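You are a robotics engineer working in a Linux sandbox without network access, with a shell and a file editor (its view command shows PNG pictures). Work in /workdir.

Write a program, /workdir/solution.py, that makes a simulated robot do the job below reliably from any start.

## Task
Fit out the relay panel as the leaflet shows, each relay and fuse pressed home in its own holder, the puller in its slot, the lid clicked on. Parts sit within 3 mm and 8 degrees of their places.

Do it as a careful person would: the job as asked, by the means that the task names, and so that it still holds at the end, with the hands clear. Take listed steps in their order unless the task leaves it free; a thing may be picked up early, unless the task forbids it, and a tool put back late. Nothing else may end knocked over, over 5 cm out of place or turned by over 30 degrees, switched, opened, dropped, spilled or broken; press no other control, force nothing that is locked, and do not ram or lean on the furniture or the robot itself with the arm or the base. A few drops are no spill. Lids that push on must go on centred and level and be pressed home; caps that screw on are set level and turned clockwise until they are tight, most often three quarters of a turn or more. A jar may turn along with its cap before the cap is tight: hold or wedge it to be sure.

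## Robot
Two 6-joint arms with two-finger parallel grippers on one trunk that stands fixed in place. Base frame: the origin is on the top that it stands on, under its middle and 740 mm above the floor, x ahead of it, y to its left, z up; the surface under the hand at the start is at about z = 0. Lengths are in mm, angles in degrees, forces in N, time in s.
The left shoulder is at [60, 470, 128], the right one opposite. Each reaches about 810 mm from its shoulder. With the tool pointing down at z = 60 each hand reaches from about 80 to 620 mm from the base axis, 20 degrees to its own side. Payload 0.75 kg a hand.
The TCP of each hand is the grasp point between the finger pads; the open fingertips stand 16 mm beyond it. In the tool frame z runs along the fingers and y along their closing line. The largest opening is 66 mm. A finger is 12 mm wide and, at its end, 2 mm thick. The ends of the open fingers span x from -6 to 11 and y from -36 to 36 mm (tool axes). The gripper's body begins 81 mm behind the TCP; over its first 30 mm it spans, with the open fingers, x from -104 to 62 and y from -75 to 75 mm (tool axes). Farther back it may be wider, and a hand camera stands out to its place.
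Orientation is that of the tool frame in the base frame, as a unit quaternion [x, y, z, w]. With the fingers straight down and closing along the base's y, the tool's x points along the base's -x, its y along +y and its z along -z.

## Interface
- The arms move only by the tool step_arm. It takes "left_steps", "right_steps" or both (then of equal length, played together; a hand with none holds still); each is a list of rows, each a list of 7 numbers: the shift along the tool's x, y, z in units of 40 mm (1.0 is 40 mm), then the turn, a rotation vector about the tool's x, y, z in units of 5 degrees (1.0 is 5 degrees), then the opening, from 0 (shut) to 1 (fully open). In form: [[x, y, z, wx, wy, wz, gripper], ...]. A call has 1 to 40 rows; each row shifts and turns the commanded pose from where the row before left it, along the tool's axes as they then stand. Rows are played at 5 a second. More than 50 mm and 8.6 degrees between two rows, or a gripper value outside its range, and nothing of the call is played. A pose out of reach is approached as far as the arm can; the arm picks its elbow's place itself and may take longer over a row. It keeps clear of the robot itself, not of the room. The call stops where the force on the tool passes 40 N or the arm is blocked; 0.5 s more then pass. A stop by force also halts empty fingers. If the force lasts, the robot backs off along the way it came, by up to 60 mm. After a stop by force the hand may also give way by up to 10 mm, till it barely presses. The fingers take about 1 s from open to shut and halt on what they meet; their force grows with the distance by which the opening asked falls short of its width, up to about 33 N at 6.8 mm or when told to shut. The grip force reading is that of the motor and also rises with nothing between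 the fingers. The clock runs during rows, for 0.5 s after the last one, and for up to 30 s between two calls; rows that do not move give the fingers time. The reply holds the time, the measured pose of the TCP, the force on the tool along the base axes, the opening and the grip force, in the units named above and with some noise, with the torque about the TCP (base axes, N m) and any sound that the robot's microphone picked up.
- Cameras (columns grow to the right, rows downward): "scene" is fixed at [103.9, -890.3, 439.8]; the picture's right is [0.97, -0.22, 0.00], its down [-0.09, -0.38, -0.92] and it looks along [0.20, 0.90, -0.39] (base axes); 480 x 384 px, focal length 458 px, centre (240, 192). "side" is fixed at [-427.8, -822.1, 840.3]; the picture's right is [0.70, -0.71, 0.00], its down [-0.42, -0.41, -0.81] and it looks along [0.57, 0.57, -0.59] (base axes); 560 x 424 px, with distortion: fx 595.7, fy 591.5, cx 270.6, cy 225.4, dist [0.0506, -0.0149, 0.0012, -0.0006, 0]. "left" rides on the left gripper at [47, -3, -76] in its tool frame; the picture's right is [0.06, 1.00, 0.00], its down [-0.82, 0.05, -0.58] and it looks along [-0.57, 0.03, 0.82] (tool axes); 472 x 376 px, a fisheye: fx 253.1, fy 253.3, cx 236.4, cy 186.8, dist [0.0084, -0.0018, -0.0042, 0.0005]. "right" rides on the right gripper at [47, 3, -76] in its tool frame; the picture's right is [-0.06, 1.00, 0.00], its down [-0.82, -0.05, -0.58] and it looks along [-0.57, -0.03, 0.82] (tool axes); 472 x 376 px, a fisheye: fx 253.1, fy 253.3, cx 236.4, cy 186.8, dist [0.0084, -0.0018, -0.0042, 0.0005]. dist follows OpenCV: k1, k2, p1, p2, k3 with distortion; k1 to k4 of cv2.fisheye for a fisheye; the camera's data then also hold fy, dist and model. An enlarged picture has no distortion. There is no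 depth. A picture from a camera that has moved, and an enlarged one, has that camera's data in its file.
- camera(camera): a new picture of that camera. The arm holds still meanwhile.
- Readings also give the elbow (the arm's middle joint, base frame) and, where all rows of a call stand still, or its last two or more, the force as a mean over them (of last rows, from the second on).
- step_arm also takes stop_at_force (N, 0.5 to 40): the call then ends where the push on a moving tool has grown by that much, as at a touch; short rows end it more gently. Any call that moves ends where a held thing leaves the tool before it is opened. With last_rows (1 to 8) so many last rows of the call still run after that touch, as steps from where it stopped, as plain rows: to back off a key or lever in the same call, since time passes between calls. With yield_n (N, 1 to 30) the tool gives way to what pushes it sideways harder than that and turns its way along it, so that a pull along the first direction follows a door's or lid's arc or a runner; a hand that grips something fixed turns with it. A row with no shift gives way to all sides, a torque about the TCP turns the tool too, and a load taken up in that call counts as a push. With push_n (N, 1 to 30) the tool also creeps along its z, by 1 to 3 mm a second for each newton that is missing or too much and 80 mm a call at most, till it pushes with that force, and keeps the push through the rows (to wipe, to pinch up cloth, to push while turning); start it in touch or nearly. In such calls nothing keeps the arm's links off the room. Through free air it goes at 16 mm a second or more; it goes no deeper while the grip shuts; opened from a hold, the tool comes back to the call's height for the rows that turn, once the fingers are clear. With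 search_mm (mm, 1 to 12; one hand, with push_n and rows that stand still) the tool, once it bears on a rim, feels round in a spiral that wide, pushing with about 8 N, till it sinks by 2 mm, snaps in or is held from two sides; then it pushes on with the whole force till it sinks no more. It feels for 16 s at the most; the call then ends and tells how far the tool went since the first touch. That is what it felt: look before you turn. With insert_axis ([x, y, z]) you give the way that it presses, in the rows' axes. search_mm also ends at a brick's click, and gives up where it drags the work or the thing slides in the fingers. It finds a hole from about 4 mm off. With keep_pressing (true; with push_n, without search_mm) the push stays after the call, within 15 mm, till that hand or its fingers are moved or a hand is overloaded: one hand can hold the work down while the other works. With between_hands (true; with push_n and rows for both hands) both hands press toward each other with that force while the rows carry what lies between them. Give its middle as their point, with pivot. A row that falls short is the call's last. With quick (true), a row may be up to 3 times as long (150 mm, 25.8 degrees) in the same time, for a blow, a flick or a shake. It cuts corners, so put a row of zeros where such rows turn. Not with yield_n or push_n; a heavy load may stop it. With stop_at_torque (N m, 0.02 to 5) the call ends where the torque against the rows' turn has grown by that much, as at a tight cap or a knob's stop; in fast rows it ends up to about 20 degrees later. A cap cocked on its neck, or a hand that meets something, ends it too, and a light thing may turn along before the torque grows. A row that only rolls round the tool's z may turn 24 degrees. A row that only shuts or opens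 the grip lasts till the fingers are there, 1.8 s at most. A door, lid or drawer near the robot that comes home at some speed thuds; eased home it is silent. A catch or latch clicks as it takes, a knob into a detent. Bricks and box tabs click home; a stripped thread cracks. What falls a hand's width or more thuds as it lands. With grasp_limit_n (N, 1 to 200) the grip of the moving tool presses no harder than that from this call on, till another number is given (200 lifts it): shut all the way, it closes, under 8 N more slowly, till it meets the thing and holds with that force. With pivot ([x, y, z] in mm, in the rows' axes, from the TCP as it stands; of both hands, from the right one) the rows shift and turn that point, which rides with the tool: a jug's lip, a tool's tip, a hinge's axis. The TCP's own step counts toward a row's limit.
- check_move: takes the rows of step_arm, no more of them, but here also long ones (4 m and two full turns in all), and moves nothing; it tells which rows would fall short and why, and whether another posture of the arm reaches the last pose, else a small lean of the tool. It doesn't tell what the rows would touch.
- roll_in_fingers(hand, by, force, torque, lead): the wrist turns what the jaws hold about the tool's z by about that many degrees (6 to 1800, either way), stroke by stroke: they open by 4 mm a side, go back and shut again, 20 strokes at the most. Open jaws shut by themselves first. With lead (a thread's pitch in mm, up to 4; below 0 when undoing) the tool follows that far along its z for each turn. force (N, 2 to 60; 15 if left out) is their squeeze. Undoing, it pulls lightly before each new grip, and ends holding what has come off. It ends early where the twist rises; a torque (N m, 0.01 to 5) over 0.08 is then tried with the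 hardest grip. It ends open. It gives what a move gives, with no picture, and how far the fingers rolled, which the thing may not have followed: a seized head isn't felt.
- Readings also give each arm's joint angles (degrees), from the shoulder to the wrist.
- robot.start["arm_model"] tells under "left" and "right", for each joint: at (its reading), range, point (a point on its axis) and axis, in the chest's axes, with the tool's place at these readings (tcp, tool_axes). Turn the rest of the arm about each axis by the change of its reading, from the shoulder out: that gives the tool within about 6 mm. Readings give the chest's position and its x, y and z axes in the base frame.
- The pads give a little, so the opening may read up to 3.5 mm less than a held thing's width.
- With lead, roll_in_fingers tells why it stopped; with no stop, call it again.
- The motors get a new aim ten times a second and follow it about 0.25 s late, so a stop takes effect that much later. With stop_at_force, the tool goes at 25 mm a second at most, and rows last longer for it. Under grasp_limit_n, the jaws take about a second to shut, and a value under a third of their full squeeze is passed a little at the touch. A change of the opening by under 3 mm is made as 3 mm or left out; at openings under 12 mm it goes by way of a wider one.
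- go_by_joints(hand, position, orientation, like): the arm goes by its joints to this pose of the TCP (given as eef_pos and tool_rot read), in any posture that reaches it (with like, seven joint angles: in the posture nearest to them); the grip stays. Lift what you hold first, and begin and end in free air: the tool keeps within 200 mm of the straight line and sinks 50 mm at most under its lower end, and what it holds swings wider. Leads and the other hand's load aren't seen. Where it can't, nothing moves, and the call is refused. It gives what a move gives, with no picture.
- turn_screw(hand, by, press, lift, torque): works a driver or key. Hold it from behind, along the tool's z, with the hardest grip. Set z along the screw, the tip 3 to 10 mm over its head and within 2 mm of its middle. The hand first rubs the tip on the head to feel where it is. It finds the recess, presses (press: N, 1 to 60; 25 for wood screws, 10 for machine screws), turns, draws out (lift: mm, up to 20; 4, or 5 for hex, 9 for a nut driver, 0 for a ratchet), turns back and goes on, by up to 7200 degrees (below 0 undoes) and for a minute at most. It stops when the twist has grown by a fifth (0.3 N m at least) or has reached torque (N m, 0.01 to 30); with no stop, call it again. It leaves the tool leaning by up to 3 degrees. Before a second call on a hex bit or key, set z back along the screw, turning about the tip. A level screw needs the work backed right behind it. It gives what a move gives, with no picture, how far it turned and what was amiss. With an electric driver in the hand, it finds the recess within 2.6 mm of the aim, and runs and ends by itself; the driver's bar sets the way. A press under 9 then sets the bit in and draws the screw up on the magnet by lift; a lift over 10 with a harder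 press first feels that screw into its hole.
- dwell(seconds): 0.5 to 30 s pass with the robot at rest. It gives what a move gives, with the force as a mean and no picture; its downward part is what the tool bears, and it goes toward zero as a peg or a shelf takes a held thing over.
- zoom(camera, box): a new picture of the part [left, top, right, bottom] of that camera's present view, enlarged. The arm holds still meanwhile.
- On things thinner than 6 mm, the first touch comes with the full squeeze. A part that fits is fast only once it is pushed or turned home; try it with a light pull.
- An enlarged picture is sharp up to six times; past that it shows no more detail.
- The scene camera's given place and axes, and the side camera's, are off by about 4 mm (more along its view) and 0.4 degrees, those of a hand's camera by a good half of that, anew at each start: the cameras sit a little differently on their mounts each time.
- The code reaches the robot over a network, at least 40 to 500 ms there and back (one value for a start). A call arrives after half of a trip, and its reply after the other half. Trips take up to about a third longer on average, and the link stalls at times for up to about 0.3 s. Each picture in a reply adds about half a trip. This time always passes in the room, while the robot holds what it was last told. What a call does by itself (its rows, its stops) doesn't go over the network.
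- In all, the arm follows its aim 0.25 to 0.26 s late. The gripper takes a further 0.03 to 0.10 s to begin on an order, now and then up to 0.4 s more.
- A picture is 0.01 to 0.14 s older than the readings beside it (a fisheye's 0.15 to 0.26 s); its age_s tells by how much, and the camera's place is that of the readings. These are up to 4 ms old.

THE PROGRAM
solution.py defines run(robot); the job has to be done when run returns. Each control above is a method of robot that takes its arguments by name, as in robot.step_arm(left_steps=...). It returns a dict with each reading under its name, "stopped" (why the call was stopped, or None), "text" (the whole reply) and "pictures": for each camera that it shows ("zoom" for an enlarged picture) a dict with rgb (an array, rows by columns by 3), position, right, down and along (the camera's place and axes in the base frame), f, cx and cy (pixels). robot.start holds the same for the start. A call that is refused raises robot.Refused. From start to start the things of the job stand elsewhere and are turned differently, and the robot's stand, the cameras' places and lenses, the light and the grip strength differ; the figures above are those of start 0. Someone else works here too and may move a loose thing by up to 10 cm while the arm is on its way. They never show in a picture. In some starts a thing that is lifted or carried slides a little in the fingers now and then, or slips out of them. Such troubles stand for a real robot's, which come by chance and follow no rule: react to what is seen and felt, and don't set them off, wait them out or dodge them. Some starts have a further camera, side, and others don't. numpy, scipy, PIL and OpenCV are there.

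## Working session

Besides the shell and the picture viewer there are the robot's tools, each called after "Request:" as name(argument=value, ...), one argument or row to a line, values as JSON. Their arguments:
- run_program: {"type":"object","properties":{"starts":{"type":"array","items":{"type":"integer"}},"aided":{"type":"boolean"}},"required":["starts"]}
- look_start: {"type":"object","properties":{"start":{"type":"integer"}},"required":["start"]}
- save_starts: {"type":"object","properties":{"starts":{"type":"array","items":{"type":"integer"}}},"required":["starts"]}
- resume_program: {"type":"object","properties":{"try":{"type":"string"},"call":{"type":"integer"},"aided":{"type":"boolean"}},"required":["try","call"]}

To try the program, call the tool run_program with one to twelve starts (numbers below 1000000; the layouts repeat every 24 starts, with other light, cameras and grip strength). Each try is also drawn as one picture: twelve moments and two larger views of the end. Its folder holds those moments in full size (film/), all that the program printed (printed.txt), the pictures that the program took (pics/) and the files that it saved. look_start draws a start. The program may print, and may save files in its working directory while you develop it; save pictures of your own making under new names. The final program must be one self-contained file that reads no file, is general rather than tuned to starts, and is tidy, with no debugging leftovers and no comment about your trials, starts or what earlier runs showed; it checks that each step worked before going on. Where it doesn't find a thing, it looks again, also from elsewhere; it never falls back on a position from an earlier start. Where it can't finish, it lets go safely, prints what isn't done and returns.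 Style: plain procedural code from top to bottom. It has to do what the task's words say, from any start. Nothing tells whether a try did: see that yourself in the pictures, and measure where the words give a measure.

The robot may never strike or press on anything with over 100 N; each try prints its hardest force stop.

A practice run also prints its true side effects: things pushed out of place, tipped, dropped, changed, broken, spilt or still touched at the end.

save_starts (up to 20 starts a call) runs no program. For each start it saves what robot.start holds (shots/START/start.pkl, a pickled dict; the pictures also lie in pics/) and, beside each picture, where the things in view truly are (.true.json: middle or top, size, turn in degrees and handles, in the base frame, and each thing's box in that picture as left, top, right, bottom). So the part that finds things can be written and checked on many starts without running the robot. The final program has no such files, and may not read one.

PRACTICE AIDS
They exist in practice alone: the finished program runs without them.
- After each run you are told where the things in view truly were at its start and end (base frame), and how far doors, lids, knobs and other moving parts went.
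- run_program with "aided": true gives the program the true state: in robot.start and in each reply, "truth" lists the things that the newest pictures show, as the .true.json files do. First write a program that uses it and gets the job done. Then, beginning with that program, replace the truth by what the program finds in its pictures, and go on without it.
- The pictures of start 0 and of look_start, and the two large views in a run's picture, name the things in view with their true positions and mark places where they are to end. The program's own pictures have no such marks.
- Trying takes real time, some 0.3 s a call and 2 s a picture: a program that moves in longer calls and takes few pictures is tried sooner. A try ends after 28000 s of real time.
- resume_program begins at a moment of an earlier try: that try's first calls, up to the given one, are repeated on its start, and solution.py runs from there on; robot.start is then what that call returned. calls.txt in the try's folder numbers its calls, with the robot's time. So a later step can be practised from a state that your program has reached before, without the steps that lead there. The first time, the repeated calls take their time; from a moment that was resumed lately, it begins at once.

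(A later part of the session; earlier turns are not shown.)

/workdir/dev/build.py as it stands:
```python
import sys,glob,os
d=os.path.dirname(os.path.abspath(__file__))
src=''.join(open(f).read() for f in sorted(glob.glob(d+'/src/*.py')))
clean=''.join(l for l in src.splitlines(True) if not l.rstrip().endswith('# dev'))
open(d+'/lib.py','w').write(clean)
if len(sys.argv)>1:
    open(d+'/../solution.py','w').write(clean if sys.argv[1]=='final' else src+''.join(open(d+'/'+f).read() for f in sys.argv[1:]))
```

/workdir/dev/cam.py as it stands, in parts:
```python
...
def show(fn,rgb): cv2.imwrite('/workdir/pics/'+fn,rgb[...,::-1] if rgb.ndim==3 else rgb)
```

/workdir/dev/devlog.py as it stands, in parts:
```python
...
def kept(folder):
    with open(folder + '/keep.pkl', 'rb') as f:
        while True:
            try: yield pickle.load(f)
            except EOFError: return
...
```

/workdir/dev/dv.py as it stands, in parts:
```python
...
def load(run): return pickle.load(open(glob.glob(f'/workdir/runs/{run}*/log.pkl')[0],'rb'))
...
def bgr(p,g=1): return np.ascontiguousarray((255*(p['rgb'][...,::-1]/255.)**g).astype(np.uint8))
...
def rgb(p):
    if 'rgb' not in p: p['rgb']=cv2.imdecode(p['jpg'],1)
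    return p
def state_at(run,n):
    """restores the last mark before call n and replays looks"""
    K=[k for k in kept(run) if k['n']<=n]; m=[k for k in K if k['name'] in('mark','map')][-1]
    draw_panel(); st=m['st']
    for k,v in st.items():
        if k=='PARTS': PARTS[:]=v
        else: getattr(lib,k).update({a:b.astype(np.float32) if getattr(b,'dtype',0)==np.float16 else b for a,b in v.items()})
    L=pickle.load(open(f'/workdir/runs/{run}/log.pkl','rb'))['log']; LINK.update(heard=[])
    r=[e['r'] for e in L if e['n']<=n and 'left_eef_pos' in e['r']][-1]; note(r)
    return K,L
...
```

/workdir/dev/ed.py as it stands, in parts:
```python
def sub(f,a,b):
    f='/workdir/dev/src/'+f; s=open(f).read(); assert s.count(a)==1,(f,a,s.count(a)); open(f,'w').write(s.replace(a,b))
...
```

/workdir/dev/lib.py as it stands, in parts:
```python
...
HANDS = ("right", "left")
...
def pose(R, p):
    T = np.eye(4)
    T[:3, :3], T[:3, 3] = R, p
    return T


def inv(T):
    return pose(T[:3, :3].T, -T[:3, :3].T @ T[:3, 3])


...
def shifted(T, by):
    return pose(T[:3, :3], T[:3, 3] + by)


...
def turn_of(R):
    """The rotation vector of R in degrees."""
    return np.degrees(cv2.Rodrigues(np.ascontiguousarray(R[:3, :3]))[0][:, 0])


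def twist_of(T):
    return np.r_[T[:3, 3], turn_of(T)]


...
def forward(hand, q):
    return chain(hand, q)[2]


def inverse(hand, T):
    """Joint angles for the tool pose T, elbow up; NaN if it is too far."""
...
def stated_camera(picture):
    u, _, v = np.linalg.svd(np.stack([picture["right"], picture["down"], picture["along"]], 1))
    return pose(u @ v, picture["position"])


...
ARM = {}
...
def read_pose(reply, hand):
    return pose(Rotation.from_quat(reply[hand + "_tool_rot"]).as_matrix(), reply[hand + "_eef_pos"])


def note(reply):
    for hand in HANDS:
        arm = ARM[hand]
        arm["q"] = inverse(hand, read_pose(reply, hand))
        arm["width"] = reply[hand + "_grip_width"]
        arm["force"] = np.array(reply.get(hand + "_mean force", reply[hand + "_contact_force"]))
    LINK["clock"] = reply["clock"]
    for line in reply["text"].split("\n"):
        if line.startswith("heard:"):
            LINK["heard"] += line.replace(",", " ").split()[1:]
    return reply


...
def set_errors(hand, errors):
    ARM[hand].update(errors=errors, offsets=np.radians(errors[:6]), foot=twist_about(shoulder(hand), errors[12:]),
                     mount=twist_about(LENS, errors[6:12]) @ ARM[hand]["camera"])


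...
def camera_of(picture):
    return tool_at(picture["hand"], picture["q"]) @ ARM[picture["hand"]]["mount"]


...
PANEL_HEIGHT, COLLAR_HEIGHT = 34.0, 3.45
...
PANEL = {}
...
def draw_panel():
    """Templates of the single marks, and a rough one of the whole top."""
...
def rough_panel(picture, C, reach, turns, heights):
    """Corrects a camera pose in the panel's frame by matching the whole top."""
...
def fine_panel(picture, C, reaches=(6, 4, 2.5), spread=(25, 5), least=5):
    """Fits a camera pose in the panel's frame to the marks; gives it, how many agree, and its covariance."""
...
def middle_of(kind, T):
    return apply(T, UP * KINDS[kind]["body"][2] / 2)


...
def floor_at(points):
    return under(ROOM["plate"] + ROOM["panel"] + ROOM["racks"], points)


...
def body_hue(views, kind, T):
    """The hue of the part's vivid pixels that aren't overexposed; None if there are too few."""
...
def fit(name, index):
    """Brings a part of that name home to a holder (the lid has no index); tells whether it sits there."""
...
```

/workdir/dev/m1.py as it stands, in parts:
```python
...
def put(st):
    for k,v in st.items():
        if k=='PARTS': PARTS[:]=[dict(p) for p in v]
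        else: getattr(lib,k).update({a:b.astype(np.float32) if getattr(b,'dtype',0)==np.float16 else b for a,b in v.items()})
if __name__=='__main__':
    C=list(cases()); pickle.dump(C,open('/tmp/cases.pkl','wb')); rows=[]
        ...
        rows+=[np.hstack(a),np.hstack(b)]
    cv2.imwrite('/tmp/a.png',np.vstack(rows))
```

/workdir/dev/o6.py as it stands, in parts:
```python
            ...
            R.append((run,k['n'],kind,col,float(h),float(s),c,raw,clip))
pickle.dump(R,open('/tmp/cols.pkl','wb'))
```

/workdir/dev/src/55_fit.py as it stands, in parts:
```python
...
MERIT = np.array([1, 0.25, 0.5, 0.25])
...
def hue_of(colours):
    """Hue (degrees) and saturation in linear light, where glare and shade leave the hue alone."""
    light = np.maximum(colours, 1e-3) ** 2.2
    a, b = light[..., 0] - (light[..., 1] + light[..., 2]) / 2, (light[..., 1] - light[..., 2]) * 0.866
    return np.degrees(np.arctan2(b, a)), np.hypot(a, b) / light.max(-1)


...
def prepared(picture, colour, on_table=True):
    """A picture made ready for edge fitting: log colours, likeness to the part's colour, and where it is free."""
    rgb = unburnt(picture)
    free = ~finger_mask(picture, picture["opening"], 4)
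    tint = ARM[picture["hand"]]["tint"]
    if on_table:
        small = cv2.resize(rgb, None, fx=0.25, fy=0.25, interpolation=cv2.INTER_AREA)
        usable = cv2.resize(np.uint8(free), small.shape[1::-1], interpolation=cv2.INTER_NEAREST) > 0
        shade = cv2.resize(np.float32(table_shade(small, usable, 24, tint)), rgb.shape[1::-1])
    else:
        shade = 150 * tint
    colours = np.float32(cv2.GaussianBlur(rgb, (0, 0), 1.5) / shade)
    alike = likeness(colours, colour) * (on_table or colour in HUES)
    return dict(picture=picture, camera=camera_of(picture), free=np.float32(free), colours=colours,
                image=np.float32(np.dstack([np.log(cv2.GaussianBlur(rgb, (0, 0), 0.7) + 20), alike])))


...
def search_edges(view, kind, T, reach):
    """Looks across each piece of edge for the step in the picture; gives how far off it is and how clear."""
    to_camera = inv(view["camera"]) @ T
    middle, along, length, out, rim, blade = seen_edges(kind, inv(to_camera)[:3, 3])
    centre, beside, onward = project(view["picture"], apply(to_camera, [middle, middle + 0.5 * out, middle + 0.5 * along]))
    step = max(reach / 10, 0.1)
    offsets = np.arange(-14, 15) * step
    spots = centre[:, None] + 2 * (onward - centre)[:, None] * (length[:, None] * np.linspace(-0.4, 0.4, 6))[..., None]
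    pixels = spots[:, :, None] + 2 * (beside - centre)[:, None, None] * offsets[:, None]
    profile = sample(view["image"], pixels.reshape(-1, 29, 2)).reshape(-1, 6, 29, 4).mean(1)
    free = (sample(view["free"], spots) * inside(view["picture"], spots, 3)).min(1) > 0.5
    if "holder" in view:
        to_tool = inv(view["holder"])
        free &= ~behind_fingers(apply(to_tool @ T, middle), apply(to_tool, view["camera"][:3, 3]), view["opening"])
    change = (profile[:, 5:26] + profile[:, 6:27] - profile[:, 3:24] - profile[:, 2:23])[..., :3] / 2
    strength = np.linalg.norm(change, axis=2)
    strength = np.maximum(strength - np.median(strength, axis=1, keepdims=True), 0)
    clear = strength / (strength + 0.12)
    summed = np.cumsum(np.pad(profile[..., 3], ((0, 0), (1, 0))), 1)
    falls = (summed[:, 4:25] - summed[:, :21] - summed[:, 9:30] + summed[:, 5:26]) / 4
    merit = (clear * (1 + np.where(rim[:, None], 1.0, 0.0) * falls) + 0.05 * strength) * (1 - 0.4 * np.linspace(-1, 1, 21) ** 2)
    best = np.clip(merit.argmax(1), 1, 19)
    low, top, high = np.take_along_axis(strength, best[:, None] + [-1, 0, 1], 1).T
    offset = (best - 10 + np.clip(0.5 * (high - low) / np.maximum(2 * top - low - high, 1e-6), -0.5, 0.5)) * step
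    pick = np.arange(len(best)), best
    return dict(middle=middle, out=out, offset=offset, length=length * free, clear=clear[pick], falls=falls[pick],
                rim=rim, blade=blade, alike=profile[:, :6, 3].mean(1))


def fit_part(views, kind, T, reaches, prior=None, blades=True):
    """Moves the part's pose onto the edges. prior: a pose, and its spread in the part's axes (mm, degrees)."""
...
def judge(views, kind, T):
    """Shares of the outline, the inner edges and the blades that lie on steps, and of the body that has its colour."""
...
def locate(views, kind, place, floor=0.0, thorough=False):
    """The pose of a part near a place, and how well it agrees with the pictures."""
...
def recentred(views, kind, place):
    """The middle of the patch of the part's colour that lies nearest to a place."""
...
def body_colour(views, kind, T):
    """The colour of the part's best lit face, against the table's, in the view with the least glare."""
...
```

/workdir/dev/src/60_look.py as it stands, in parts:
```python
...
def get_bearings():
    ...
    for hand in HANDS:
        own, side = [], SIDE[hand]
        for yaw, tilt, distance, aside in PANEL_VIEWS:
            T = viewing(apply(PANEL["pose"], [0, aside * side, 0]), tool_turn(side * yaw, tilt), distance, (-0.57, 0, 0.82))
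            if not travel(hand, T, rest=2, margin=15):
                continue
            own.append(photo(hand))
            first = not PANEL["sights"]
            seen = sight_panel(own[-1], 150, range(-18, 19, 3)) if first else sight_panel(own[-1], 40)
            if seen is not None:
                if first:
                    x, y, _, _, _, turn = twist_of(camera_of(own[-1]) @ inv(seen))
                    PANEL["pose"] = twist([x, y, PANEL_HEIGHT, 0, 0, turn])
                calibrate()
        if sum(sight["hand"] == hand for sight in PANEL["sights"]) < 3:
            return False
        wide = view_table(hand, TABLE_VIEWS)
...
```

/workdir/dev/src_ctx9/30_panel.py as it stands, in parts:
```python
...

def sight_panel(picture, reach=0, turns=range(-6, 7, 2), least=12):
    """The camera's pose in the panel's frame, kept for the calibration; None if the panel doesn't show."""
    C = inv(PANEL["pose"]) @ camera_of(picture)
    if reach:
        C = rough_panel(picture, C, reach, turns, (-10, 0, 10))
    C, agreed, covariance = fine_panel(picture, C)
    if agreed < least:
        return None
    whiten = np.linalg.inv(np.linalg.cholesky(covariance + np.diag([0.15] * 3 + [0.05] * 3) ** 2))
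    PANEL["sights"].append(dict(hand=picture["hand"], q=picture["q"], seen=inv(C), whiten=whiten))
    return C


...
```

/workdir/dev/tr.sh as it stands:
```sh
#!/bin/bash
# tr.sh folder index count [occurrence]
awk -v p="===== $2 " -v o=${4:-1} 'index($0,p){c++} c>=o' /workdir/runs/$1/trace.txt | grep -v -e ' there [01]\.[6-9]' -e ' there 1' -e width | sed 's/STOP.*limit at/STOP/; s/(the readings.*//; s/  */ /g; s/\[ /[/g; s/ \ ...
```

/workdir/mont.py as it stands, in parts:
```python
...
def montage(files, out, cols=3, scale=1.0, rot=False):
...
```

```bash
cd /workdir/dev; python3 build.py devlog.py; cat > q1.py <<'EOF'
from m1 import *
import multiprocessing as mp
def wide(run):
    L=pickle.load(open(f'/workdir/runs/{run}/log.pkl','rb'))['log']; out=[]
    for k,e in enumerate(L):
        if e['name']=='camera':
            hand=e['kw']['camera']; f=f"/workdir/runs/{run}/pics/{e['n']+1:03d}_{hand}"
            try: p=json.load(open(f+'.json'))
            except FileNotFoundError: continue
            p['rgb']=cv2.imread(f+'.png')[...,::-1].copy()
            r=[x['r'] for x in L[:k] if hand+'_eef_pos' in x['r']][-1]
            q=inverse(hand,read_pose(r,hand)); turn=stated_camera(p)[:3,:3]@ARM[hand]['camera'][:3,:3].T
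            p.update(hand=hand,q=inverse(hand,pose(turn,forward(hand,q)[:3,3])),opening=r[hand+'_grip_width'],n=e['n']); out.append(p)
    return out
def fresh(run):
    k=next(k for k in kept(run) if k['name']=='map'); draw_panel(); put(k['st']); true=PANEL['pose'].copy()
    for h in HANDS: set_errors(h,np.zeros(18))
    PANEL['pose']=pose(np.eye(3),[295,0,PANEL_HEIGHT]); return true
def one(run):
    true=fresh(run); P=wide(run)[:2]; s=''
    for p in P:
        C=inv(PANEL['pose'])@camera_of(p); C=rough_panel(p,C,150,range(-18,19,3),(-10,0,10)); res=[]
        for dy in (0,23,-23,46,-46):
            D,a,_=fine_panel(p,shifted(C,[0,dy,0])); res.append(a)
        s+=f" | {twist_of(camera_of(p)@inv(C))[[0,1,5]].round()} {res}"
    return f"{run} {true[:2,3].round()} {s}"
if __name__=='__main__':
    runs=sorted(d.split('/')[-1] for d in glob.glob('/workdir/runs/03[367]_start*'))
    with mp.Pool(8) as pool: print('\n'.join(pool.map(one,runs)))
EOF
nproc; OMP_NUM_THREADS=1 python3 q1.py
```

```text
2
033_start0 [302. -30.]  | [299. -44.   3.] [34, 12, 14, 19, 20] | [292. -35.   3.] [33, 14, 15, 18, 19]
033_start1 [299.  70.]  | [294.  65.   0.] [33, 13, 15, 18, 19] | [295.  67.   0.] [31, 14, 16, 18, 19]
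033_start10 [296. -32.]  | [283. -31.   0.] [33, 15, 12, 22, 20] | [293. -26.  -3.] [33, 14, 15, 20, 19]
033_start11 [292. -31.]  | [296. -24.   0.] [29, 7, 12, 19, 16] | [290. -32.   0.] [31, 12, 13, 18, 18]
033_start2 [299. -29.]  | [299. -39.   0.] [33, 13, 13, 18, 19] | [341. -55.   0.] [20, 3, 6, 17, 10]
033_start3 [298.  68.]  | [288.  70.  -3.] [31, 13, 13, 19, 18] | [287.  71.  -3.] [33, 12, 16, 20, 21]
033_start4 [293. -31.]  | [301. -18.  -3.] [31, 12, 12, 19, 16] | [266.  30.   0.] [0, 0, 0, 0, 0]
033_start5 [294. -29.]  | [288. -33.   0.] [32, 13, 11, 19, 17] | [293. -25.   0.] [31, 11, 15, 17, 18]
033_start6 [298.  75.]  | [309.  54.   3.] [34, 14, 14, 18, 19] | [291.  61.   6.] [30, 12, 5, 16, 18]
033_start7 [292. -81.]  | [300. -76.  -3.] [33, 15, 13, 23, 18] | [342. -91.   0.] [30, 12, 10, 18, 15]
033_start8 [296. -32.]  | [280. -31.   3.] [32, 13, 11, 19, 17] | [299. -25.  -3.] [33, 13, 13, 19, 19]
033_start9 [295.  69.]  | [298.  74.   0.] [32, 14, 13, 19, 18] | [293.  69.   0.] [34, 14, 15, 18, 21]
036_start12 [298.  69.]  | [292.  68.   3.] [34, 14, 14, 21, 19] | [301.  67.   3.] [34, 14, 16, 20, 20]
036_start13 [295.  71.]  | [294.  61.   0.] [34, 14, 14, 19, 18] | [290.  67.   0.] [33, 13, 15, 19, 19]
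036_start14 [297. -30.]  | [293. -34.  -3.] [32, 12, 14, 19, 19] | [293. -35.   0.] [34, 15, 16, 21, 21]
036_start15 [296. -27.]  | [302. -41.   0.] [34, 14, 14, 19, 18] | [346. -58.   0.] [30, 10, 5, 18, 14]
036_start16 [295.  69.]  | [302.  74.   0.] [34, 14, 14, 19, 19] | [299.  74.   3.] [34, 15, 16, 19, 20]
036_start17 [248.  21.]  | [250.  10.   3.] [30, 13, 13, 17, 18] | [241.  18.   6.] [34, 14, 16, 19, 20]
036_start25 [299.  70.]  | [289.  67.   0.] [33, 12, 13, 19, 18] | [289.  68.   0.] [33, 13, 14, 17, 21]
036_start27 [299.  68.]  | [288.  70.  -3.] [29, 12, 12, 17, 17] | [287.  71.  -3.] [31, 12, 15, 17, 21]
036_start30 [297.  75.]  | [309.  52.   3.] [34, 14, 14, 19, 19] | [291.  59.   6.] [33, 13, 3, 18, 12]
036_start32 [296. -32.]  | [280. -26.   3.] [34, 15, 12, 22, 20] | [299. -20.  -3.] [33, 14, 12, 19, 19]
036_start33 [295.  70.]  | [298.  72.   0.] [29, 11, 11, 16, 15] | [294.  74.   3.] [33, 15, 15, 19, 19]
036_start35 [292. -31.]  | [299. -31.   0.] [32, 16, 14, 19, 20] | [293. -34.   0.] [30, 13, 15, 17, 17]
037_start18 [293. -30.]  | [296. -24.   0.] [36, 14, 13, 19, 20] | [336. -47.   0.] [30, 10, 6, 16, 14]
037_start19 [293.  72.]  | [302.  67.   0.] [33, 14, 13, 19, 18] | [297.  66.   0.] [33, 14, 14, 17, 19]
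037_start20 [297. 118.]  | [304. 107.   3.] [20, 14, 10, 35, 12] | [299.  62.   3.] [34, 13, 15, 20, 20]
037_start21 [292.  69.]  | [294.  80.   0.] [29, 14, 13, 19, 16] | [300.  74.   0.] [33, 14, 16, 19, 20]
037_start22 [298.  22.]  | [288.  17.   0.] [33, 12, 13, 16, 18] | [297.  20.  -3.] [29, 10, 13, 18, 18]
037_start23 [246.  20.]  | [243.  21.  -3.] [22, 5, 7, 9, 13] | [241.  21.   0.] [33, 14, 16, 18, 19]
037_start28 [293. -32.]  | [302. -23.  -3.] [33, 10, 13, 21, 14] | [340. -39.   0.] [28, 11, 11, 15, 14]
037_start34 [296. -32.]  | [281. -30.   0.] [33, 16, 15, 20, 19] | [292. -25.  -3.] [33, 13, 14, 19, 18]
037_start39 [296. -28.]  | [303. -45.   0.] [32, 14, 9, 19, 19] | [345. -58.   0.] [19, 5, 7, 15, 3]
037_start41 [248.  20.]  | [255.  12.   3.] [31, 13, 13, 20, 18] | [246.  18.   6.] [32, 12, 13, 18, 19]
037_start56 [296. -32.]  | [282. -31.   3.] [33, 15, 11, 20, 19] | [302. -24.  -3.] [30, 12, 5, 18, 19]
037_start57 [295.  69.]  | [299.  73.   0.] [31, 10, 12, 17, 18] | [295.  76.   3.] [32, 12, 14, 19, 19]
```

```bash
cd /workdir/dev; cat > q2.py <<'EOF'
from q1 import *
for run in ('037_start18','037_start20'):
    true=fresh(run); P=wide(run)
    for p in P[:9]:
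        PANEL['pose']=true; C0=inv(true)@camera_of(p); C=rough_panel(p,C0,70,range(-6,7,2),(-10,0,10)); D,a,_=fine_panel(p,C)
        print(run,p['n'],p['hand'],np.degrees(p['q']).round(),a,twist_of(C@inv(C0)).round(),'fine',(D[:3,3]-C0[:3,3]).round(),turn_of(D@inv(C0)).round(1))
EOF
OMP_NUM_THREADS=1 python3 q2.py
```

```text
037_start18 5 right [ 61.  25.  63.  10.  74. 149.] 36 [-3. -6. -0.  0.  0.  0.] fine [ 1. -3. -1.] [-0.9  0.8 -0. ]
037_start18 14 right [  57.   10.  101.  -10.   39. -162.] 30 [-43.  10.  10.   0.   0.   0.] fine [-41.  16.  22.] [-1.   0.8 -0.7]
037_start18 20 right [36. 16. 96. 28. 89. 50.] 17 [-9. 62. 10.  0.  0.  0.] fine [-4. 63. 14.] [-0.3  1.2  0.2]
037_start18 22 right [37. 13. 96.  5. 78. 26.] 0 [-60.  65.  10.   0.   0.   0.] fine [-60.  65.  10.] [0. 0. 0.]
037_start18 30 right [ 19. -17. 115.  35.  63. 142.] 0 [-67.  69. -10.   0.   0.   0.] fine [-67.  69. -10.] [0. 0. 0.]
037_start18 32 right [  41.   13.   75.   -0.   71. -178.] 0 [ 59. -41.  10.   0.  -0.  -2.] fine [ 56. -46.  10.] [ 0. -0. -2.]
037_start18 50 left [ 59.   1. 116.  57.  28. 107.] 0 [18.  2. 10.  0.  0.  0.] fine [18.  2. 10.] [0. 0. 0.]
037_start18 52 left [ 44.   0. 118.  39.  42. 110.] 7 [ -0. -53.  10.   0.   0.   0.] fine [ -2. -55.   1.] [-0.3 -0.8 -1.1]
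037_start18 56 left [  76.  -12.  110.  -17.   57. -142.] 3 [ 22. -36. -10.   0.   0.   0.] fine [-44. -93. -10.] [ 11.5 -13.2   3.5]
037_start20 5 right [ 61.  25.  63.  10.  75. 149.] 35 [-5. 59. 10.  0. -0. -2.] fine [ 6. 46.  6.] [ 2.8  3.  -1.1]
037_start20 7 right [ 59.  16.  88.  36.  39. 124.] 34 [ 1. 56. 10.  0.  0. -2.] fine [11. 45.  8.] [ 2.4  2.9 -2. ]
037_start20 14 right [  66.   11.  103.  -21.   40. -146.] 0 [ 3. 40. -0. -0. -0. -2.] fine [-3. 40.  0.] [-0. -0. -2.]
037_start20 22 right [  4.  -2. 100. -14. 119. -19.] 0 [ -5.  21. -10.  -0.  -0.  -4.] fine [-47.  22. -10.] [-0. -0. -4.]
037_start20 24 right [ 31.  21.  69.   5. 131.  12.] 0 [ 52.  56. -10.  -0.  -0.  -6.] fine [ 11.  53. -10.] [-0. -0. -6.]
037_start20 38 left [ 47.   3. 104.  16.  60. 131.] 4 [38.  8. 10.  0.  0.  0.] fine [34. -4. 18.] [ 2.8 -1.2 -1. ]
037_start20 50 left [  74.    2.   90.   -9.   85. -106.] 0 [62. 36. -0.  0.  0.  0.] fine [62. 36.  0.] [0. 0. 0.]
037_start20 58 left [ 37.  21.  63.  12.  87. -52.] 0 [-51.  22. -10.   0.   0.   0.] fine [-51.  22. -10.] [0. 0. 0.]
037_start20 60 left [ -0.  39.  34.  31. 114. -99.] 0 [-63.  37.  10.   0.  -0.   4.] fine [-87.  56.  10.] [ 0. -0.  4.]
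```

```bash
cd /workdir/dev; python3 - <<'EOF'
from ed import *
sub('30_panel.py','''def sight_panel(picture, reach=0, turns=range(-6, 7, 2), least=12):
    """The camera's pose in the panel's frame, kept for the calibration; None if the panel doesn't show."""
    C = inv(PANEL["pose"]) @ camera_of(picture)
    if reach:
        C = rough_panel(picture, C, reach, turns, (-10, 0, 10))
    C, agreed, covariance = fine_panel(picture, C)
''','''def sight_panel(picture, reach, turns=range(-6, 7, 2), least=12):
    """The camera's pose in the panel's frame, kept for the calibration; None if the panel doesn't show.
    Since the holders stand at even steps, a weak match is compared with those a step or two aside."""
    rough, fits = rough_panel(picture, inv(PANEL["pose"]) @ camera_of(picture), reach, turns, (-10, 0, 10)), []
    for aside in (0, 46, -46, 23, -23) if reach > 23 else (0,):
        fits.append(fine_panel(picture, shifted(rough, [0, aside, 0])))
        if fits[-1][1] > 25:
            break
    C, agreed, covariance = max(fits, key=lambda fit: fit[1])
''')
sub('60_look.py','sight_panel(own[-1], 150, range(-18, 19, 3)) if first','sight_panel(own[-1], 150, range(-18, 19, 3), 21) if first')
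EOF
cat ed.py; for r in ../runs/03[67]_*; do echo "$(basename $r): $(grep -a 'see mini white' $r/trace.txt | awk '{printf "%s/%s ",$5,$6}' | cut -c1-200)"; done
```

```text
def sub(f,a,b):
    f='/workdir/dev/src/'+f; s=open(f).read(); assert s.count(a)==1,(f,a,s.count(a)); open(f,'w').write(s.replace(a,b))
def between(f,a,b,new):
    f='/workdir/dev/src/'+f; s=open(f).read(); i=s.index(a); j=s.index(b,i) if b else len(s); open(f,'w').write(s[:i]+new+s[j:])
036_start12: 1.02/0.19 1.07/0.29 
036_start13: 1.10/0.27 1.05/0.25 
036_start14: 1.09/0.31 1.01/0.26 
036_start15: 1.15/0.28 1.00/0.23 1.06/0.12 0.52/0.05 
036_start16: 1.12/0.25 1.12/0.25 
036_start17: 0.33/0.02 0.40/0.03 0.40/0.03 0.44/0.03 1.06/0.24 1.06/0.23 
036_start25: 0.71/0.00 0.97/0.26 0.93/0.24 1.07/0.22 1.14/0.26 
036_start27: 0.96/0.20 0.97/0.23 1.02/0.24 
036_start30: 1.10/0.28 1.13/0.32 
036_start32: 1.05/0.22 1.16/0.25 
036_start33: 0.17/0.00 0.13/0.00 1.12/0.37 1.05/0.29 1.04/0.29 1.01/0.30 1.11/0.31 
036_start35: 1.12/0.26 
037_start18: 1.02/0.19 0.97/0.23 0.92/0.18 0.79/0.13 0.84/0.14 0.52/0.02 0.50/0.00 0.81/0.10 0.83/0.11 0.49/0.01 0.43/0.03 0.52/0.02 0.54/0.04 0.52/0.01 0.46/0.01 0.51/0.01 0.57/0.02 0.42/0.07 0.54/0.02 0.51/0.03 
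037_start19: 1.05/0.27 1.15/0.31 0.77/0.03 0.48/0.02 0.47/0.02 0.43/0.05 0.43/0.00 0.35/0.05 0.53/0.08 0.52/0.02 0.60/0.13 0.32/0.03 0.37/0.02 0.29/0.02 0.37/0.04 1.19/0.47 1.15/0.27 
037_start20: 0.89/0.04 0.74/0.06 0.75/0.10 
037_start21: 1.04/0.27 1.02/0.26 
037_start22: 1.11/0.38 
037_start23: 1.20/0.38 1.05/0.32 1.01/0.28 0.99/0.31 
037_start28: 0.62/0.23 0.63/0.09 0.46/0.11 0.38/0.04 0.75/0.11 0.49/0.01 0.33/0.01 0.49/0.03 0.59/0.06 1.09/0.26 1.05/0.23 0.49/0.10 
037_start34: 1.06/0.28 0.67/0.06 0.95/0.18 0.72/0.10 0.76/0.10 0.41/0.03 0.58/0.01 0.53/0.01 0.40/0.02 0.29/0.03 0.56/0.03 0.57/0.02 0.40/0.04 0.34/0.02 0.44/0.06 0.76/0.01 
037_start39: 1.17/0.28 1.07/0.26 
037_start41: 0.34/0.04 0.32/0.01 1.20/0.32 0.31/0.06 1.14/0.27 1.06/0.29 0.26/0.07 
037_start56: 1.10/0.32 1.01/0.27 
037_start57: 1.18/0.35 1.11/0.34 
```

```bash
cd /workdir/dev; ./tr.sh 037_start18 15 40; echo; ./tr.sh 037_start34 15 45
```

```text
1252 ===== 15 small white fuse
1257 see mini white 1.02 0.19 [549. 225.9 1.1]
1257 move left 3.43 0.22 0 [414. 432. 2.5]
1265 take left True [-0.1 -0.4 0.2] 29.10
1278 see mini white 0.97 0.23 [412. 432.6 1.1]
1280 see mini white 0.92 0.18 [412. 432.6 1.]
1280 direct left 1.29 52
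1282 there 0.51 [0.4 0.1 -0.4]
1286 see mini white 0.79 0.13 [412.1 432.8 7.]
1288 see mini white 0.84 0.14 [412.2 432.8 3.2]
1288 SURVEY
1326 see maxi orange 0.56 0.06 [265.9 150.4 13.2]
1328 see mini white 0.52 0.02 [274.5 128.9 15.7]
1332 see cube yellow 0.74 0.07 [301.2 149.2 11.1]
1334 see mini white 0.50 0.00 [330.2 120.8 2.3]
1338 see mini white 0.81 0.10 [412.2 432.5 5.9]
1340 see mini white 0.83 0.11 [412.1 432.6 3.6]
1345 see mini red 1.29 0.23 [162.9 -36.8 2.4]
1349 see mini blue 1.43 0.32 [397.2 -120.4 2.8]
1354 see mini purple 1.12 0.19 [470.7 102.1 3.6]
1354 SURVEY
1392 see mini white 0.49 0.01 [268.1 120.9 -1.1]
1394 see mini white 0.43 0.03 [234.9 121.2 -0.9]
1398 see mini white 0.52 0.02 [346.1 283.6 -1.6]
1400 see mini white 0.54 0.04 [342.6 280.1 17.9]
1404 see mini white 0.52 0.01 [371.5 135.1 20.1]
1406 see mini white 0.46 0.01 [378.9 136.1 2.4]
1406 ===== 16 small blue fuse
1411 see mini blue 1.46 0.31 [397.1 -120.2 3.3]
1411 move right 3.31 0.42 0 [426. -360. 2.5]
1419 take right True [0. -0.1 0.2] 29.10
1436 see mini blue 1.31 0.27 [425.9 -360.5 2.7]
1436 direct right 1.14 52
1450 take right True [0.1 -0.7 1.6] 29.10
1457 inspect True 0.94 [-0.1 0.4 -0.6 -2.4 -0. 0.1] [-0.2 0.3 0.1]
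1469 hover 11 [0.1 -0.1 8.1] [0.2 -0.6 -0.1]
1476 work [0.3, -0.3, -1.2, 5.8] [0.6, -0.0, 0.5, 4.6] [0.9, 0.1, 1.0, 9.8] [0.5, -0.1, 1.9, 10.6] [0.7, 0.1, 3.5, 12.7] [0.8, 0.0, 3.8, 16.6]
1480 inspect True 0.86 [0.4 0.8 -0.2 3.3 -0. -0.1] [-0.4 0.3 -0.]
1480 stands [1. 1. 2.2 4. -0.1 0.3]
1496 SOUND heard: snap

1414 ===== 15 small white fuse
1418 see mini white 1.06 0.28 [165.7 285.7 2.1]
1418 move left 3.62 0.26 0 [318. 420. 2.5]
1427 take left True [0.3 0. 0.5] 29.10
1443 see mini white 0.67 0.06 [317.6 419.5 6.8]
1445 see mini white 0.95 0.18 [317.7 419.3 1.1]
1445 direct left 1.40 52
1447 there 0.53 [0.6 0. -0.4]
1451 see mini white 0.72 0.10 [317.7 419.4 6.3]
1453 see mini white 0.76 0.10 [317.6 419.3 3.9]
1453 SURVEY
1491 see mini yellow 0.99 0.23 [318.3 419.1 1.5]
1496 see cube grey 0.17 0.01 [676.8 -336.6 20.5]
1498 see mini yellow 0.20 0.01 [666. -335.1 9.7]
1503 see maxi blue 0.67 0.05 [268.9 101.5 1.]
1505 see mini white 0.41 0.03 [252. 119.6 3.5]
1509 see mini blue 1.27 0.29 [120.7 135.9 2.7]
1513 see mini purple 1.15 0.24 [131.8 67.6 2.9]
1513 SURVEY
1552 see mini white 0.58 0.01 [270.2 -183.5 7.2]
1554 see mini white 0.53 0.01 [267.5 -183.7 0.8]
1558 see mini white 0.40 0.02 [230.1 -183.4 6.8]
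1560 see mini orange 1.00 0.15 [240.5 -197.3 3.5]
1565 see mini white 0.29 0.03 [648. 267.2 12.3]
1567 see maxi orange 0.28 0.00 [653.8 267. 26.9]
1567 ===== 16 small blue fuse
1571 see mini blue 1.24 0.33 [120.7 135.7 2.3]
1571 move left 5.43 1.43 42 [402. 468. 2.5]
1580 take left True [0.2 0.4 0.6] 29.10
1592 see mini blue 1.16 0.22 [399.9 468.2 1.3]
1592 direct left 1.44 52
1602 take left True [0.6 -0.4 0.8] 29.10
1609 inspect True 0.87 [-0. -0.1 0. -0.5 -0. 0.] [0.2 -0.2 -0.1]
1618 hover 8 [0.1 -0.1 8.3] [-0.1 -0.4 -0.1]
1629 SOUND heard: snap
1629 work [-0.0, -0.4, -0.3, 4.0] [0.3, -0.4, 0.5, 5.0] [0.0, -0.2, 1.7, 10.7] [0.2, 0.1, 3.0, 12.1] [-0.2, 1.5, 7.2, 15.2]
1634 ===== 17 small purple fuse
1638 see mini purple 1.28 0.33 [131.6 67.9 2.3]
1638 move left 6.66 3.17 50 [114. 132. 2.5]
1646 take left True [-0.7 -0.2 0.8] 29.10
1658 see mini purple 1.28 0.31 [114.1 131.6 2.7]
1658 direct left 1.56 52
1667 take left True [-0.1 -0.1 0.8] 29.10
1674 inspect True 0.84 [-0.1 -0.1 0.2 0. 0. -0.1] [0.2 -0.2 -0.1]
1681 hover 6 [-0. -0.5 9.7] [-0.5 0.2 -0.3]
```

```bash
cd /workdir/dev; cat > q3.py <<'EOF'
from m1 import *
ims=[]
for run,lo,hi in (('037_start18',1255,1290),('037_start34',1415,1495)):
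    K,L=state_at(run,hi)
    for k in kept(run):
        if lo<=k['n']<=hi and k['name']=='look':
            for p in k['pics']: ims.append(cv2.resize(bgr(rgb(p)),(250,250)))
        if lo<=k['n']<=hi and k['name']=='there': 
            im=cv2.resize(bgr(rgb(k['pic'])),(250,250)); cv2.putText(im,'there',(3,14),0,.5,(0,0,255)); ims.append(im)
print(len(ims)); montage(ims,'/tmp/a.png',6)
EOF
python3 q3.py
```

```text
22
```

View /tmp/a.png

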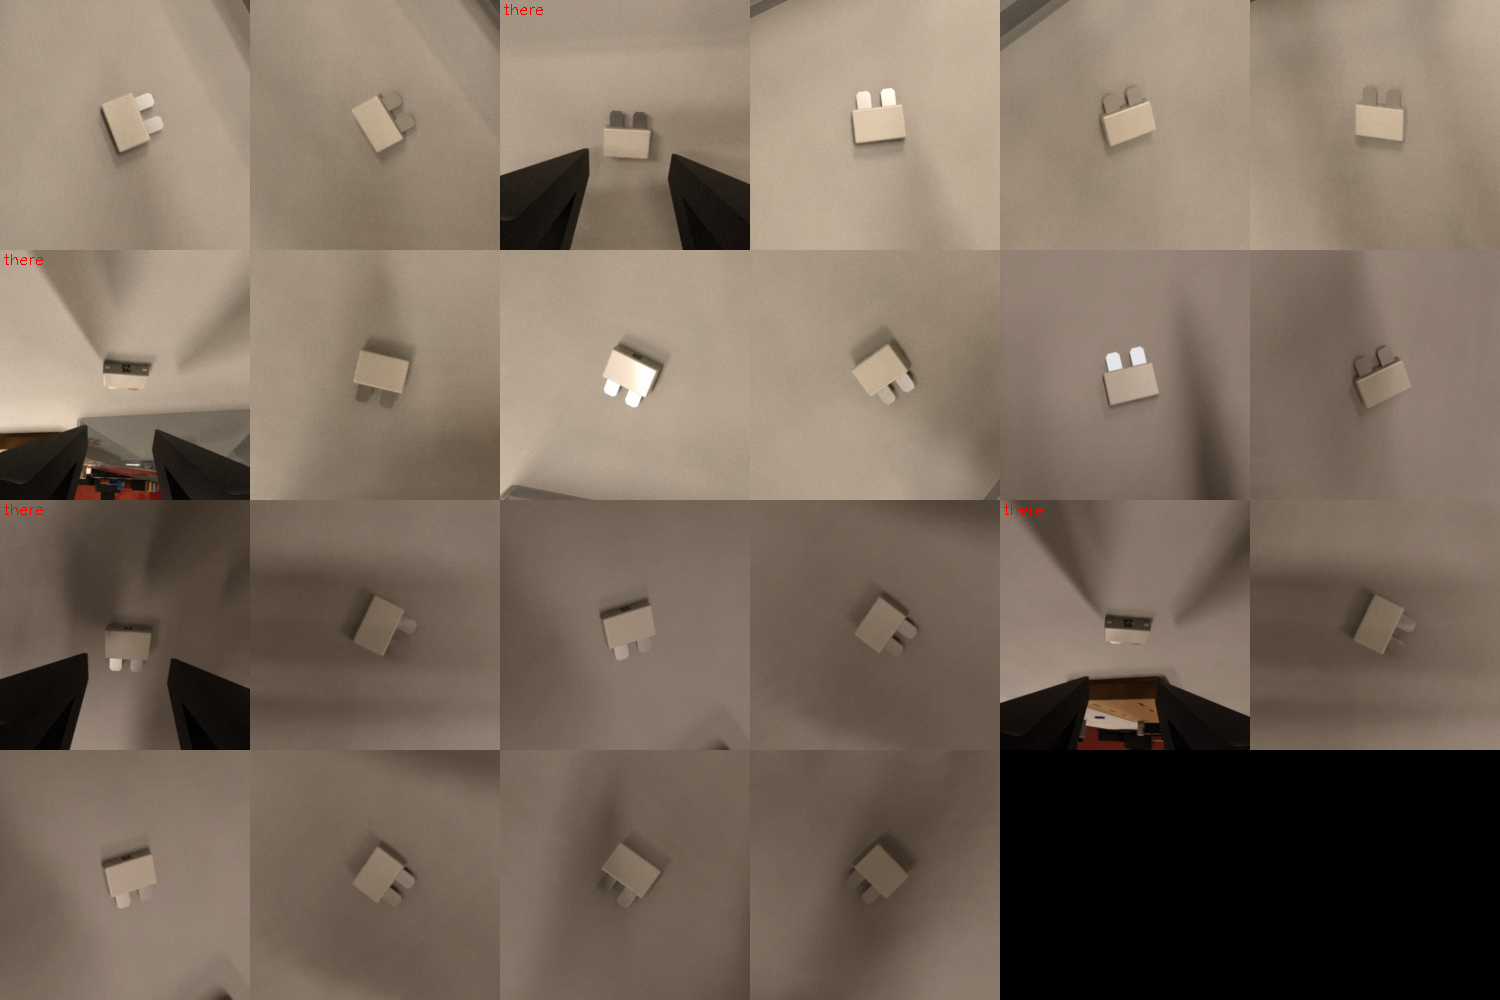

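```bash
cd /workdir/dev; python3 build.py devlog.py; cat > q4.py <<'EOF'
from m1 import *
C=[]; T=[]
for d in sorted(glob.glob('/workdir/runs/03[367]_start*')):
    run=d.split('/')[-1]
    if run=='037_start20': continue
    st=None
    for k in kept(run):
        if k['name'] in('mark','map'): st=k['st']; st['MAP']={}
        if k['name']=='look' and k['part']['name']=='small white fuse' and k['pics']: C.append((run,k,st)); last=k
        if k['name']=='there' and k['kind']=='mini': T.append((run,k,st,cur))
        if k['name']=='look' and k['found']: cur=k['found']
pickle.dump(C,open('/tmp/white.pkl','wb')); pickle.dump(T,open('/tmp/there.pkl','wb'))
ims=[]
for i,(run,k,st) in enumerate(C):
    p=k['pics'][0]; im=cv2.resize(bgr(rgb(p)),(120,120),interpolation=cv2.INTER_AREA); f=k['found']
    cv2.putText(im,f"{i} {run[1:3]}.{run[9:]} {len(k['pics'])}",(2,12),0,.4,(0,0,255)); cv2.putText(im,f"{f[1]} {f[0]}" if f else '-',(2,114),0,.4,(0,0,255) if not f else (0,120,0)); ims.append(im)
print(len(ims),len(T)); montage(ims,'/tmp/a.png',13)
EOF
python3 q4.py
```

```text
136 617
```

View /tmp/a.png

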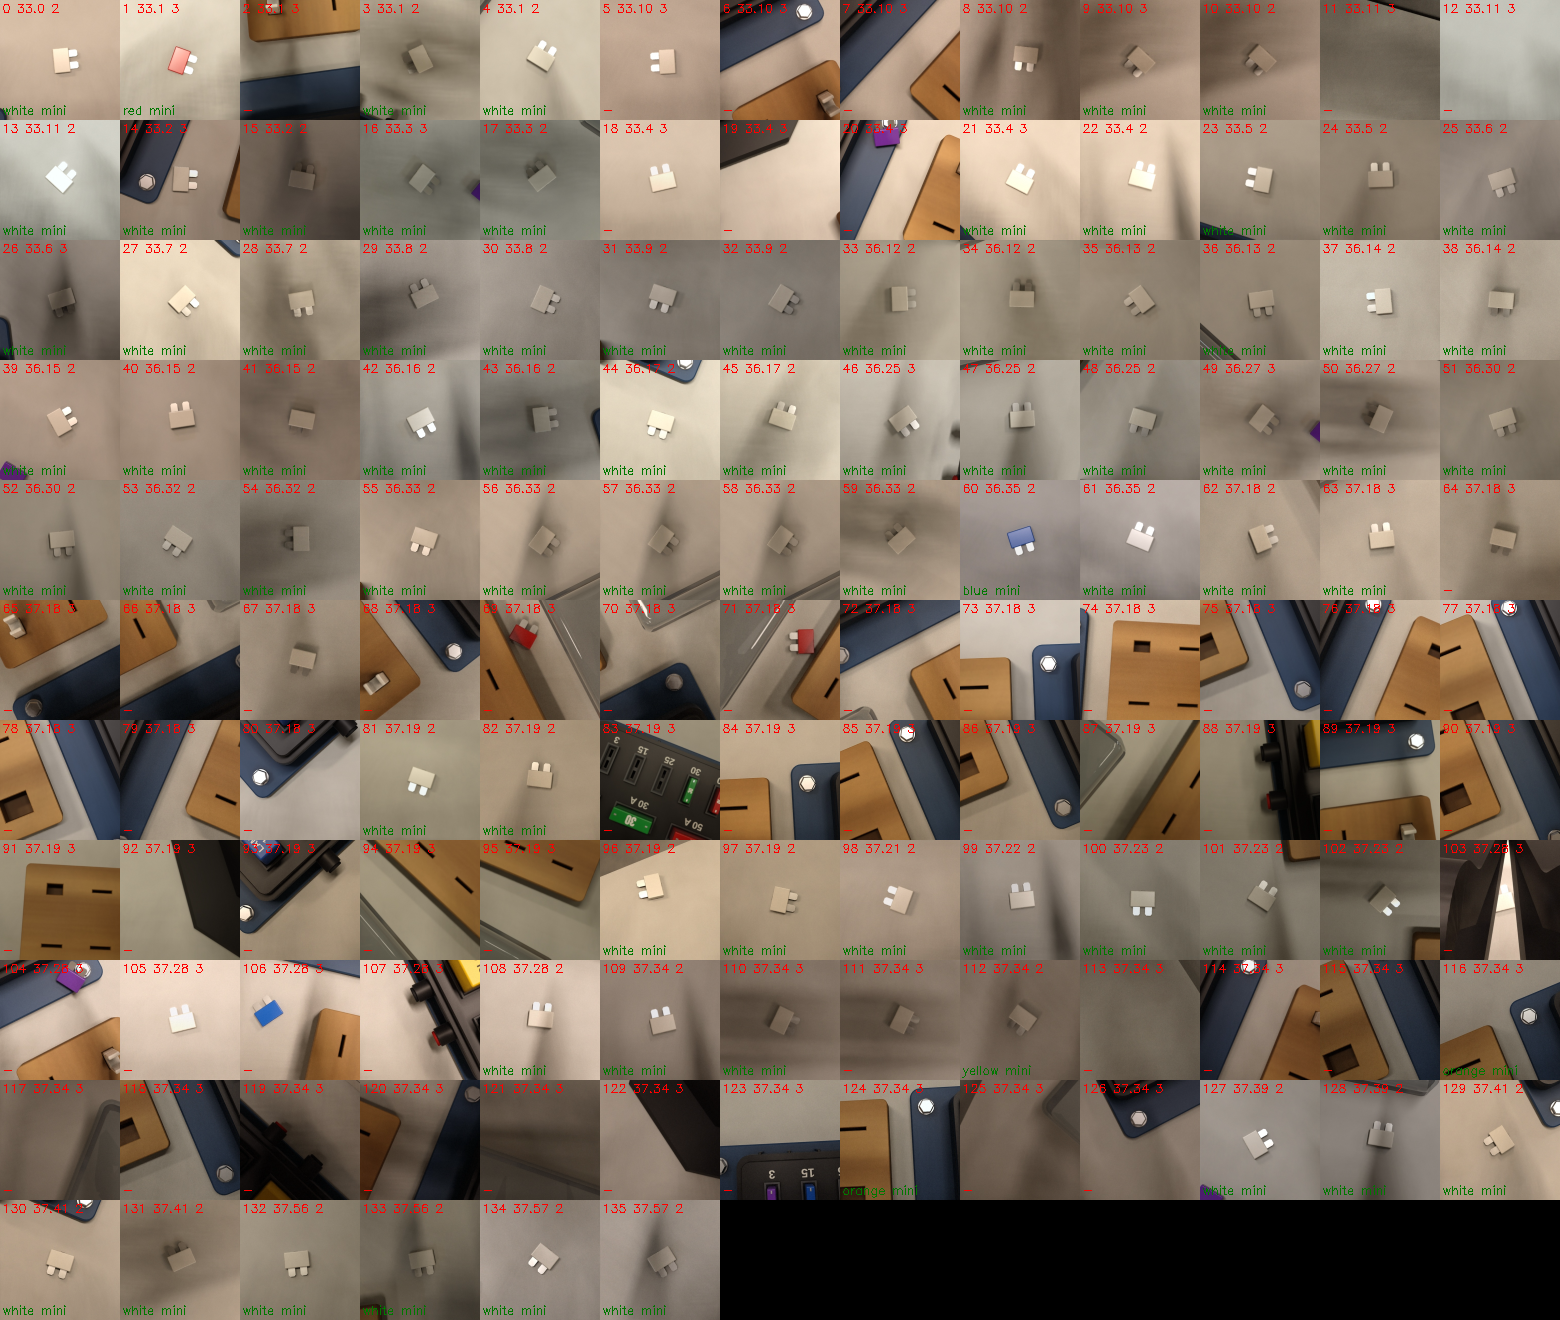

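```bash
cd /workdir/dev; python3 - <<'EOF'
from ed import *
sub('55_fit.py','''    clear = strength / (strength + 0.12)''','''    clear = strength / (strength + view["faint"])''')
sub('55_fit.py','''free=np.float32(free), colours=colours,
''','''free=np.float32(free), colours=colours,
                faint=0.05 if on_table and colour == "white" else 0.12,
''')
EOF
python3 build.py devlog.py; cat > q5.py <<'EOF'
from m1 import *
import multiprocessing as mp
C=pickle.load(open('/tmp/white.pkl','rb'))
junk=[2,6,7,11,12,19,20,65,66,68,70,72,73,74,75,76,77,78,79,80,84,85,86,87,89,90,91,93,94,95,113,114,115,117,118,120,121,125]
hard=[5,18,64,67,105,110,111,112,63,46,49,26,16,21,14,15,41,58]
def one(i):
    run,k,st=C[i]; put(st); P=[rgb(p) for p in k['pics']]; out=[]
    views=[prepared(p,'white') for p in P]; floor=float(floor_at(k['part']['place']))
    place=recentred(views,'mini',np.r_[k['part']['place'][:2],floor+2.5])
    for f in (.12,.07,.04):
        for v in views: v['faint']=f
        T,m,l=locate(views,'mini',place,floor,False)
        single=np.mean([judge([v],'mini',fit_part([v],'mini',T,(2,1.5,1),(T,[1.5,1.5,1.5,.3,.3,.3])))@MERIT for v in views])
        out+=[m,l,single]
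    c=body_colour(views,'mini',T)
    return [i,*out,middle_of('mini',T)[2],hue_of(c)[1]]
if __name__=='__main__':
    with mp.Pool(2) as pool:
        H=np.array(pool.map(one,hard)); J=np.array(pool.map(one,junk))
    print(H); print('junk',np.sort(J,0)[-5:]); print(J[np.argsort(J[:,9])[-4:]])
EOF
time OMP_NUM_THREADS=1 python3 q5.py
```

```text
[[  5.     0.91   0.21   0.83   1.07   0.27   0.98   1.2    0.27   1.09   2.4    0.3 ]
 [ 18.     0.93   0.23   0.88   1.1    0.3    1.02   1.23   0.32   1.14   2.34   0.04]
 [ 64.     0.68   0.07   0.64   1.07   0.25   1.02   1.18   0.22   1.13   0.67   0.15]
 [ 67.     0.73   0.06   0.7    1.15   0.28   1.03   1.27   0.28   1.13   1.07   0.15]
 [105.     0.9    0.25   0.79   1.03   0.24   0.91   1.17   0.29   1.03   2.38   0.19]
 [110.     0.94   0.27   0.86   1.08   0.2    0.97   1.22   0.22   1.11   1.16   0.19]
 [111.     0.97   0.19   0.85   1.11   0.23   0.97   1.23   0.26   1.09   1.51   0.17]
 [112.     1.02   0.21   0.91   1.19   0.26   1.06   1.3    0.28   1.18   1.51   0.22]
 [ 63.     0.92   0.2    0.82   1.05   0.22   0.95   1.16   0.22   1.04   1.16   0.04]
 [ 46.     0.92   0.23   0.85   1.05   0.27   0.96   1.16   0.3    1.09   2.76   0.13]
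 [ 49.     0.96   0.22   0.91   1.08   0.24   1.04   1.2    0.27   1.14   1.8    0.12]
 [ 26.     0.97   0.3    0.89   1.1    0.32   1.02   1.22   0.32   1.12   2.69   0.19]
 [ 16.     0.98   0.18   0.93   1.13   0.23   1.06   1.25   0.27   1.17   2.77   0.06]
 [ 21.     0.97   0.21   0.87   1.11   0.26   1.     1.22   0.27   1.09   2.18   0.06]
 [ 14.     0.87   0.26   0.81   0.97   0.29   0.9    1.01   0.24   0.96   6.5    0.11]
 [ 15.     1.02   0.3    0.92   1.19   0.31   1.09   1.35   0.34   1.21   1.55   0.12]
 [ 41.     1.05   0.1    0.99   1.17   0.13   1.08   1.32   0.19   1.22   0.95   0.12]
 [ 58.     1.02   0.3    0.95   1.16   0.34   1.08   1.27   0.35   1.19   2.1    0.11]]
junk [[117.     0.46   0.04   0.44   0.52   0.05   0.51   0.61   0.06   0.56   8.91   0.29]
 [118.     0.46   0.05   0.45   0.55   0.06   0.51   0.62   0.06   0.57  12.15   0.33]
 [120.     0.48   0.06   0.47   0.55   0.06   0.54   0.62   0.06   0.61  12.75   0.35]
 [121.     0.48   0.06   0.51   0.55   0.07   0.57   0.63   0.08   0.66  17.93   0.81]
 [125.     0.55   0.07   0.52   0.59   0.1    0.59   0.69   0.1    0.66  18.13   0.84]]
[[ 74.     0.45   0.01   0.43   0.52   0.     0.51   0.63   0.03   0.57  17.93   0.81]
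 [ 65.     0.48   0.02   0.47   0.55   0.03   0.54   0.61   0.03   0.61  -0.36   0.01]
 [115.     0.48   0.01   0.52   0.55   0.02   0.59   0.62   0.03   0.66   4.26   0.07]
 [118.     0.55   0.03   0.51   0.59   0.     0.57   0.69   0.01   0.66   3.34   0.16]]
real	0m18.234s
user	0m34.725s
sys	0m0.594s
```

```bash
cd /workdir/dev; cat > q6.py <<'EOF'
from m1 import *
import multiprocessing as mp
def one(d):
    run=d.split('/')[-1]; out=[]
    for k in kept(run):
        if k['name'] in('mark','map'): k['st']['MAP']={}; put(k['st'])
        if k['name']=='look' and k['found'] and k['found'][0] in('mini','cube'):
            kind,col,T=k['found']; views=[prepared(rgb(p),col) for p in k['pics']]
            c=body_colour(views,kind,T); h,s=hue_of(c); out.append((kind,col,run,k['n'],float(s),float(h),body_hue(views,kind,T),float(c.max()),float(judge(views,kind,T)@MERIT)))
    return out
if __name__=='__main__':
    with mp.Pool(2) as pool: R=sum(pool.map(one,sorted(glob.glob('/workdir/runs/03[367]_start*'))),[])
    pickle.dump(R,open('/tmp/cols.pkl','wb'))
    for key in sorted({r[:2] for r in R}):
        a=[r for r in R if r[:2]==key]; s=np.sort([r[4] for r in a]); m=np.sort([r[8] for r in a])
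        print(key,len(a),'sat',s[:5],s[-4:],'vivid',sum(r[6] is not None for r in a),'merit',m[:4])
EOF
time OMP_NUM_THREADS=1 python3 q6.py
```

```text
('cube', 'black') 133 sat [0.05 0.07 0.07 0.08 0.08] [0.45 0.45 0.47 0.48] vivid 132 merit [0.54 0.54 0.56 0.59]
('cube', 'grey') 66 sat [0.03 0.04 0.04 0.04 0.04] [0.13 0.14 0.14 0.19] vivid 58 merit [0.93 0.93 0.95 0.98]
('cube', 'yellow') 51 sat [0.84 0.85 0.86 0.86 0.86] [0.87 0.87 0.87 0.87] vivid 51 merit [0.98 0.99 1.   1.  ]
('mini', 'blue') 157 sat [0.65 0.78 0.84 0.85 0.85] [0.95 0.95 0.95 0.96] vivid 157 merit [0.94 0.96 0.98 1.  ]
('mini', 'green') 74 sat [0.67 0.83 0.84 0.85 0.87] [0.97 0.97 0.97 0.98] vivid 74 merit [1.   1.05 1.05 1.06]
('mini', 'orange') 88 sat [0.73 0.76 0.79 0.8  0.8 ] [0.91 0.91 0.92 0.92] vivid 88 merit [0.83 0.99 1.   1.01]
('mini', 'purple') 77 sat [0.65 0.7  0.75 0.76 0.78] [0.85 0.87 0.87 0.87] vivid 77 merit [1.06 1.06 1.06 1.07]
('mini', 'red') 168 sat [0.77 0.82 0.83 0.83 0.83] [1. 1. 1. 1.] vivid 168 merit [0.96 1.03 1.05 1.07]
('mini', 'white') 78 sat [0. 0. 0. 0. 0.] [0.15 0.18 0.2  0.2 ] vivid 0 merit [1.01 1.02 1.03 1.07]
('mini', 'yellow') 68 sat [0.22 0.77 0.79 0.83 0.83] [0.88 0.88 0.89 0.89] vivid 67 merit [0.87 0.91 0.95 0.96]
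real	1m0.855s
user	1m49.516s
sys	0m1.413s
```

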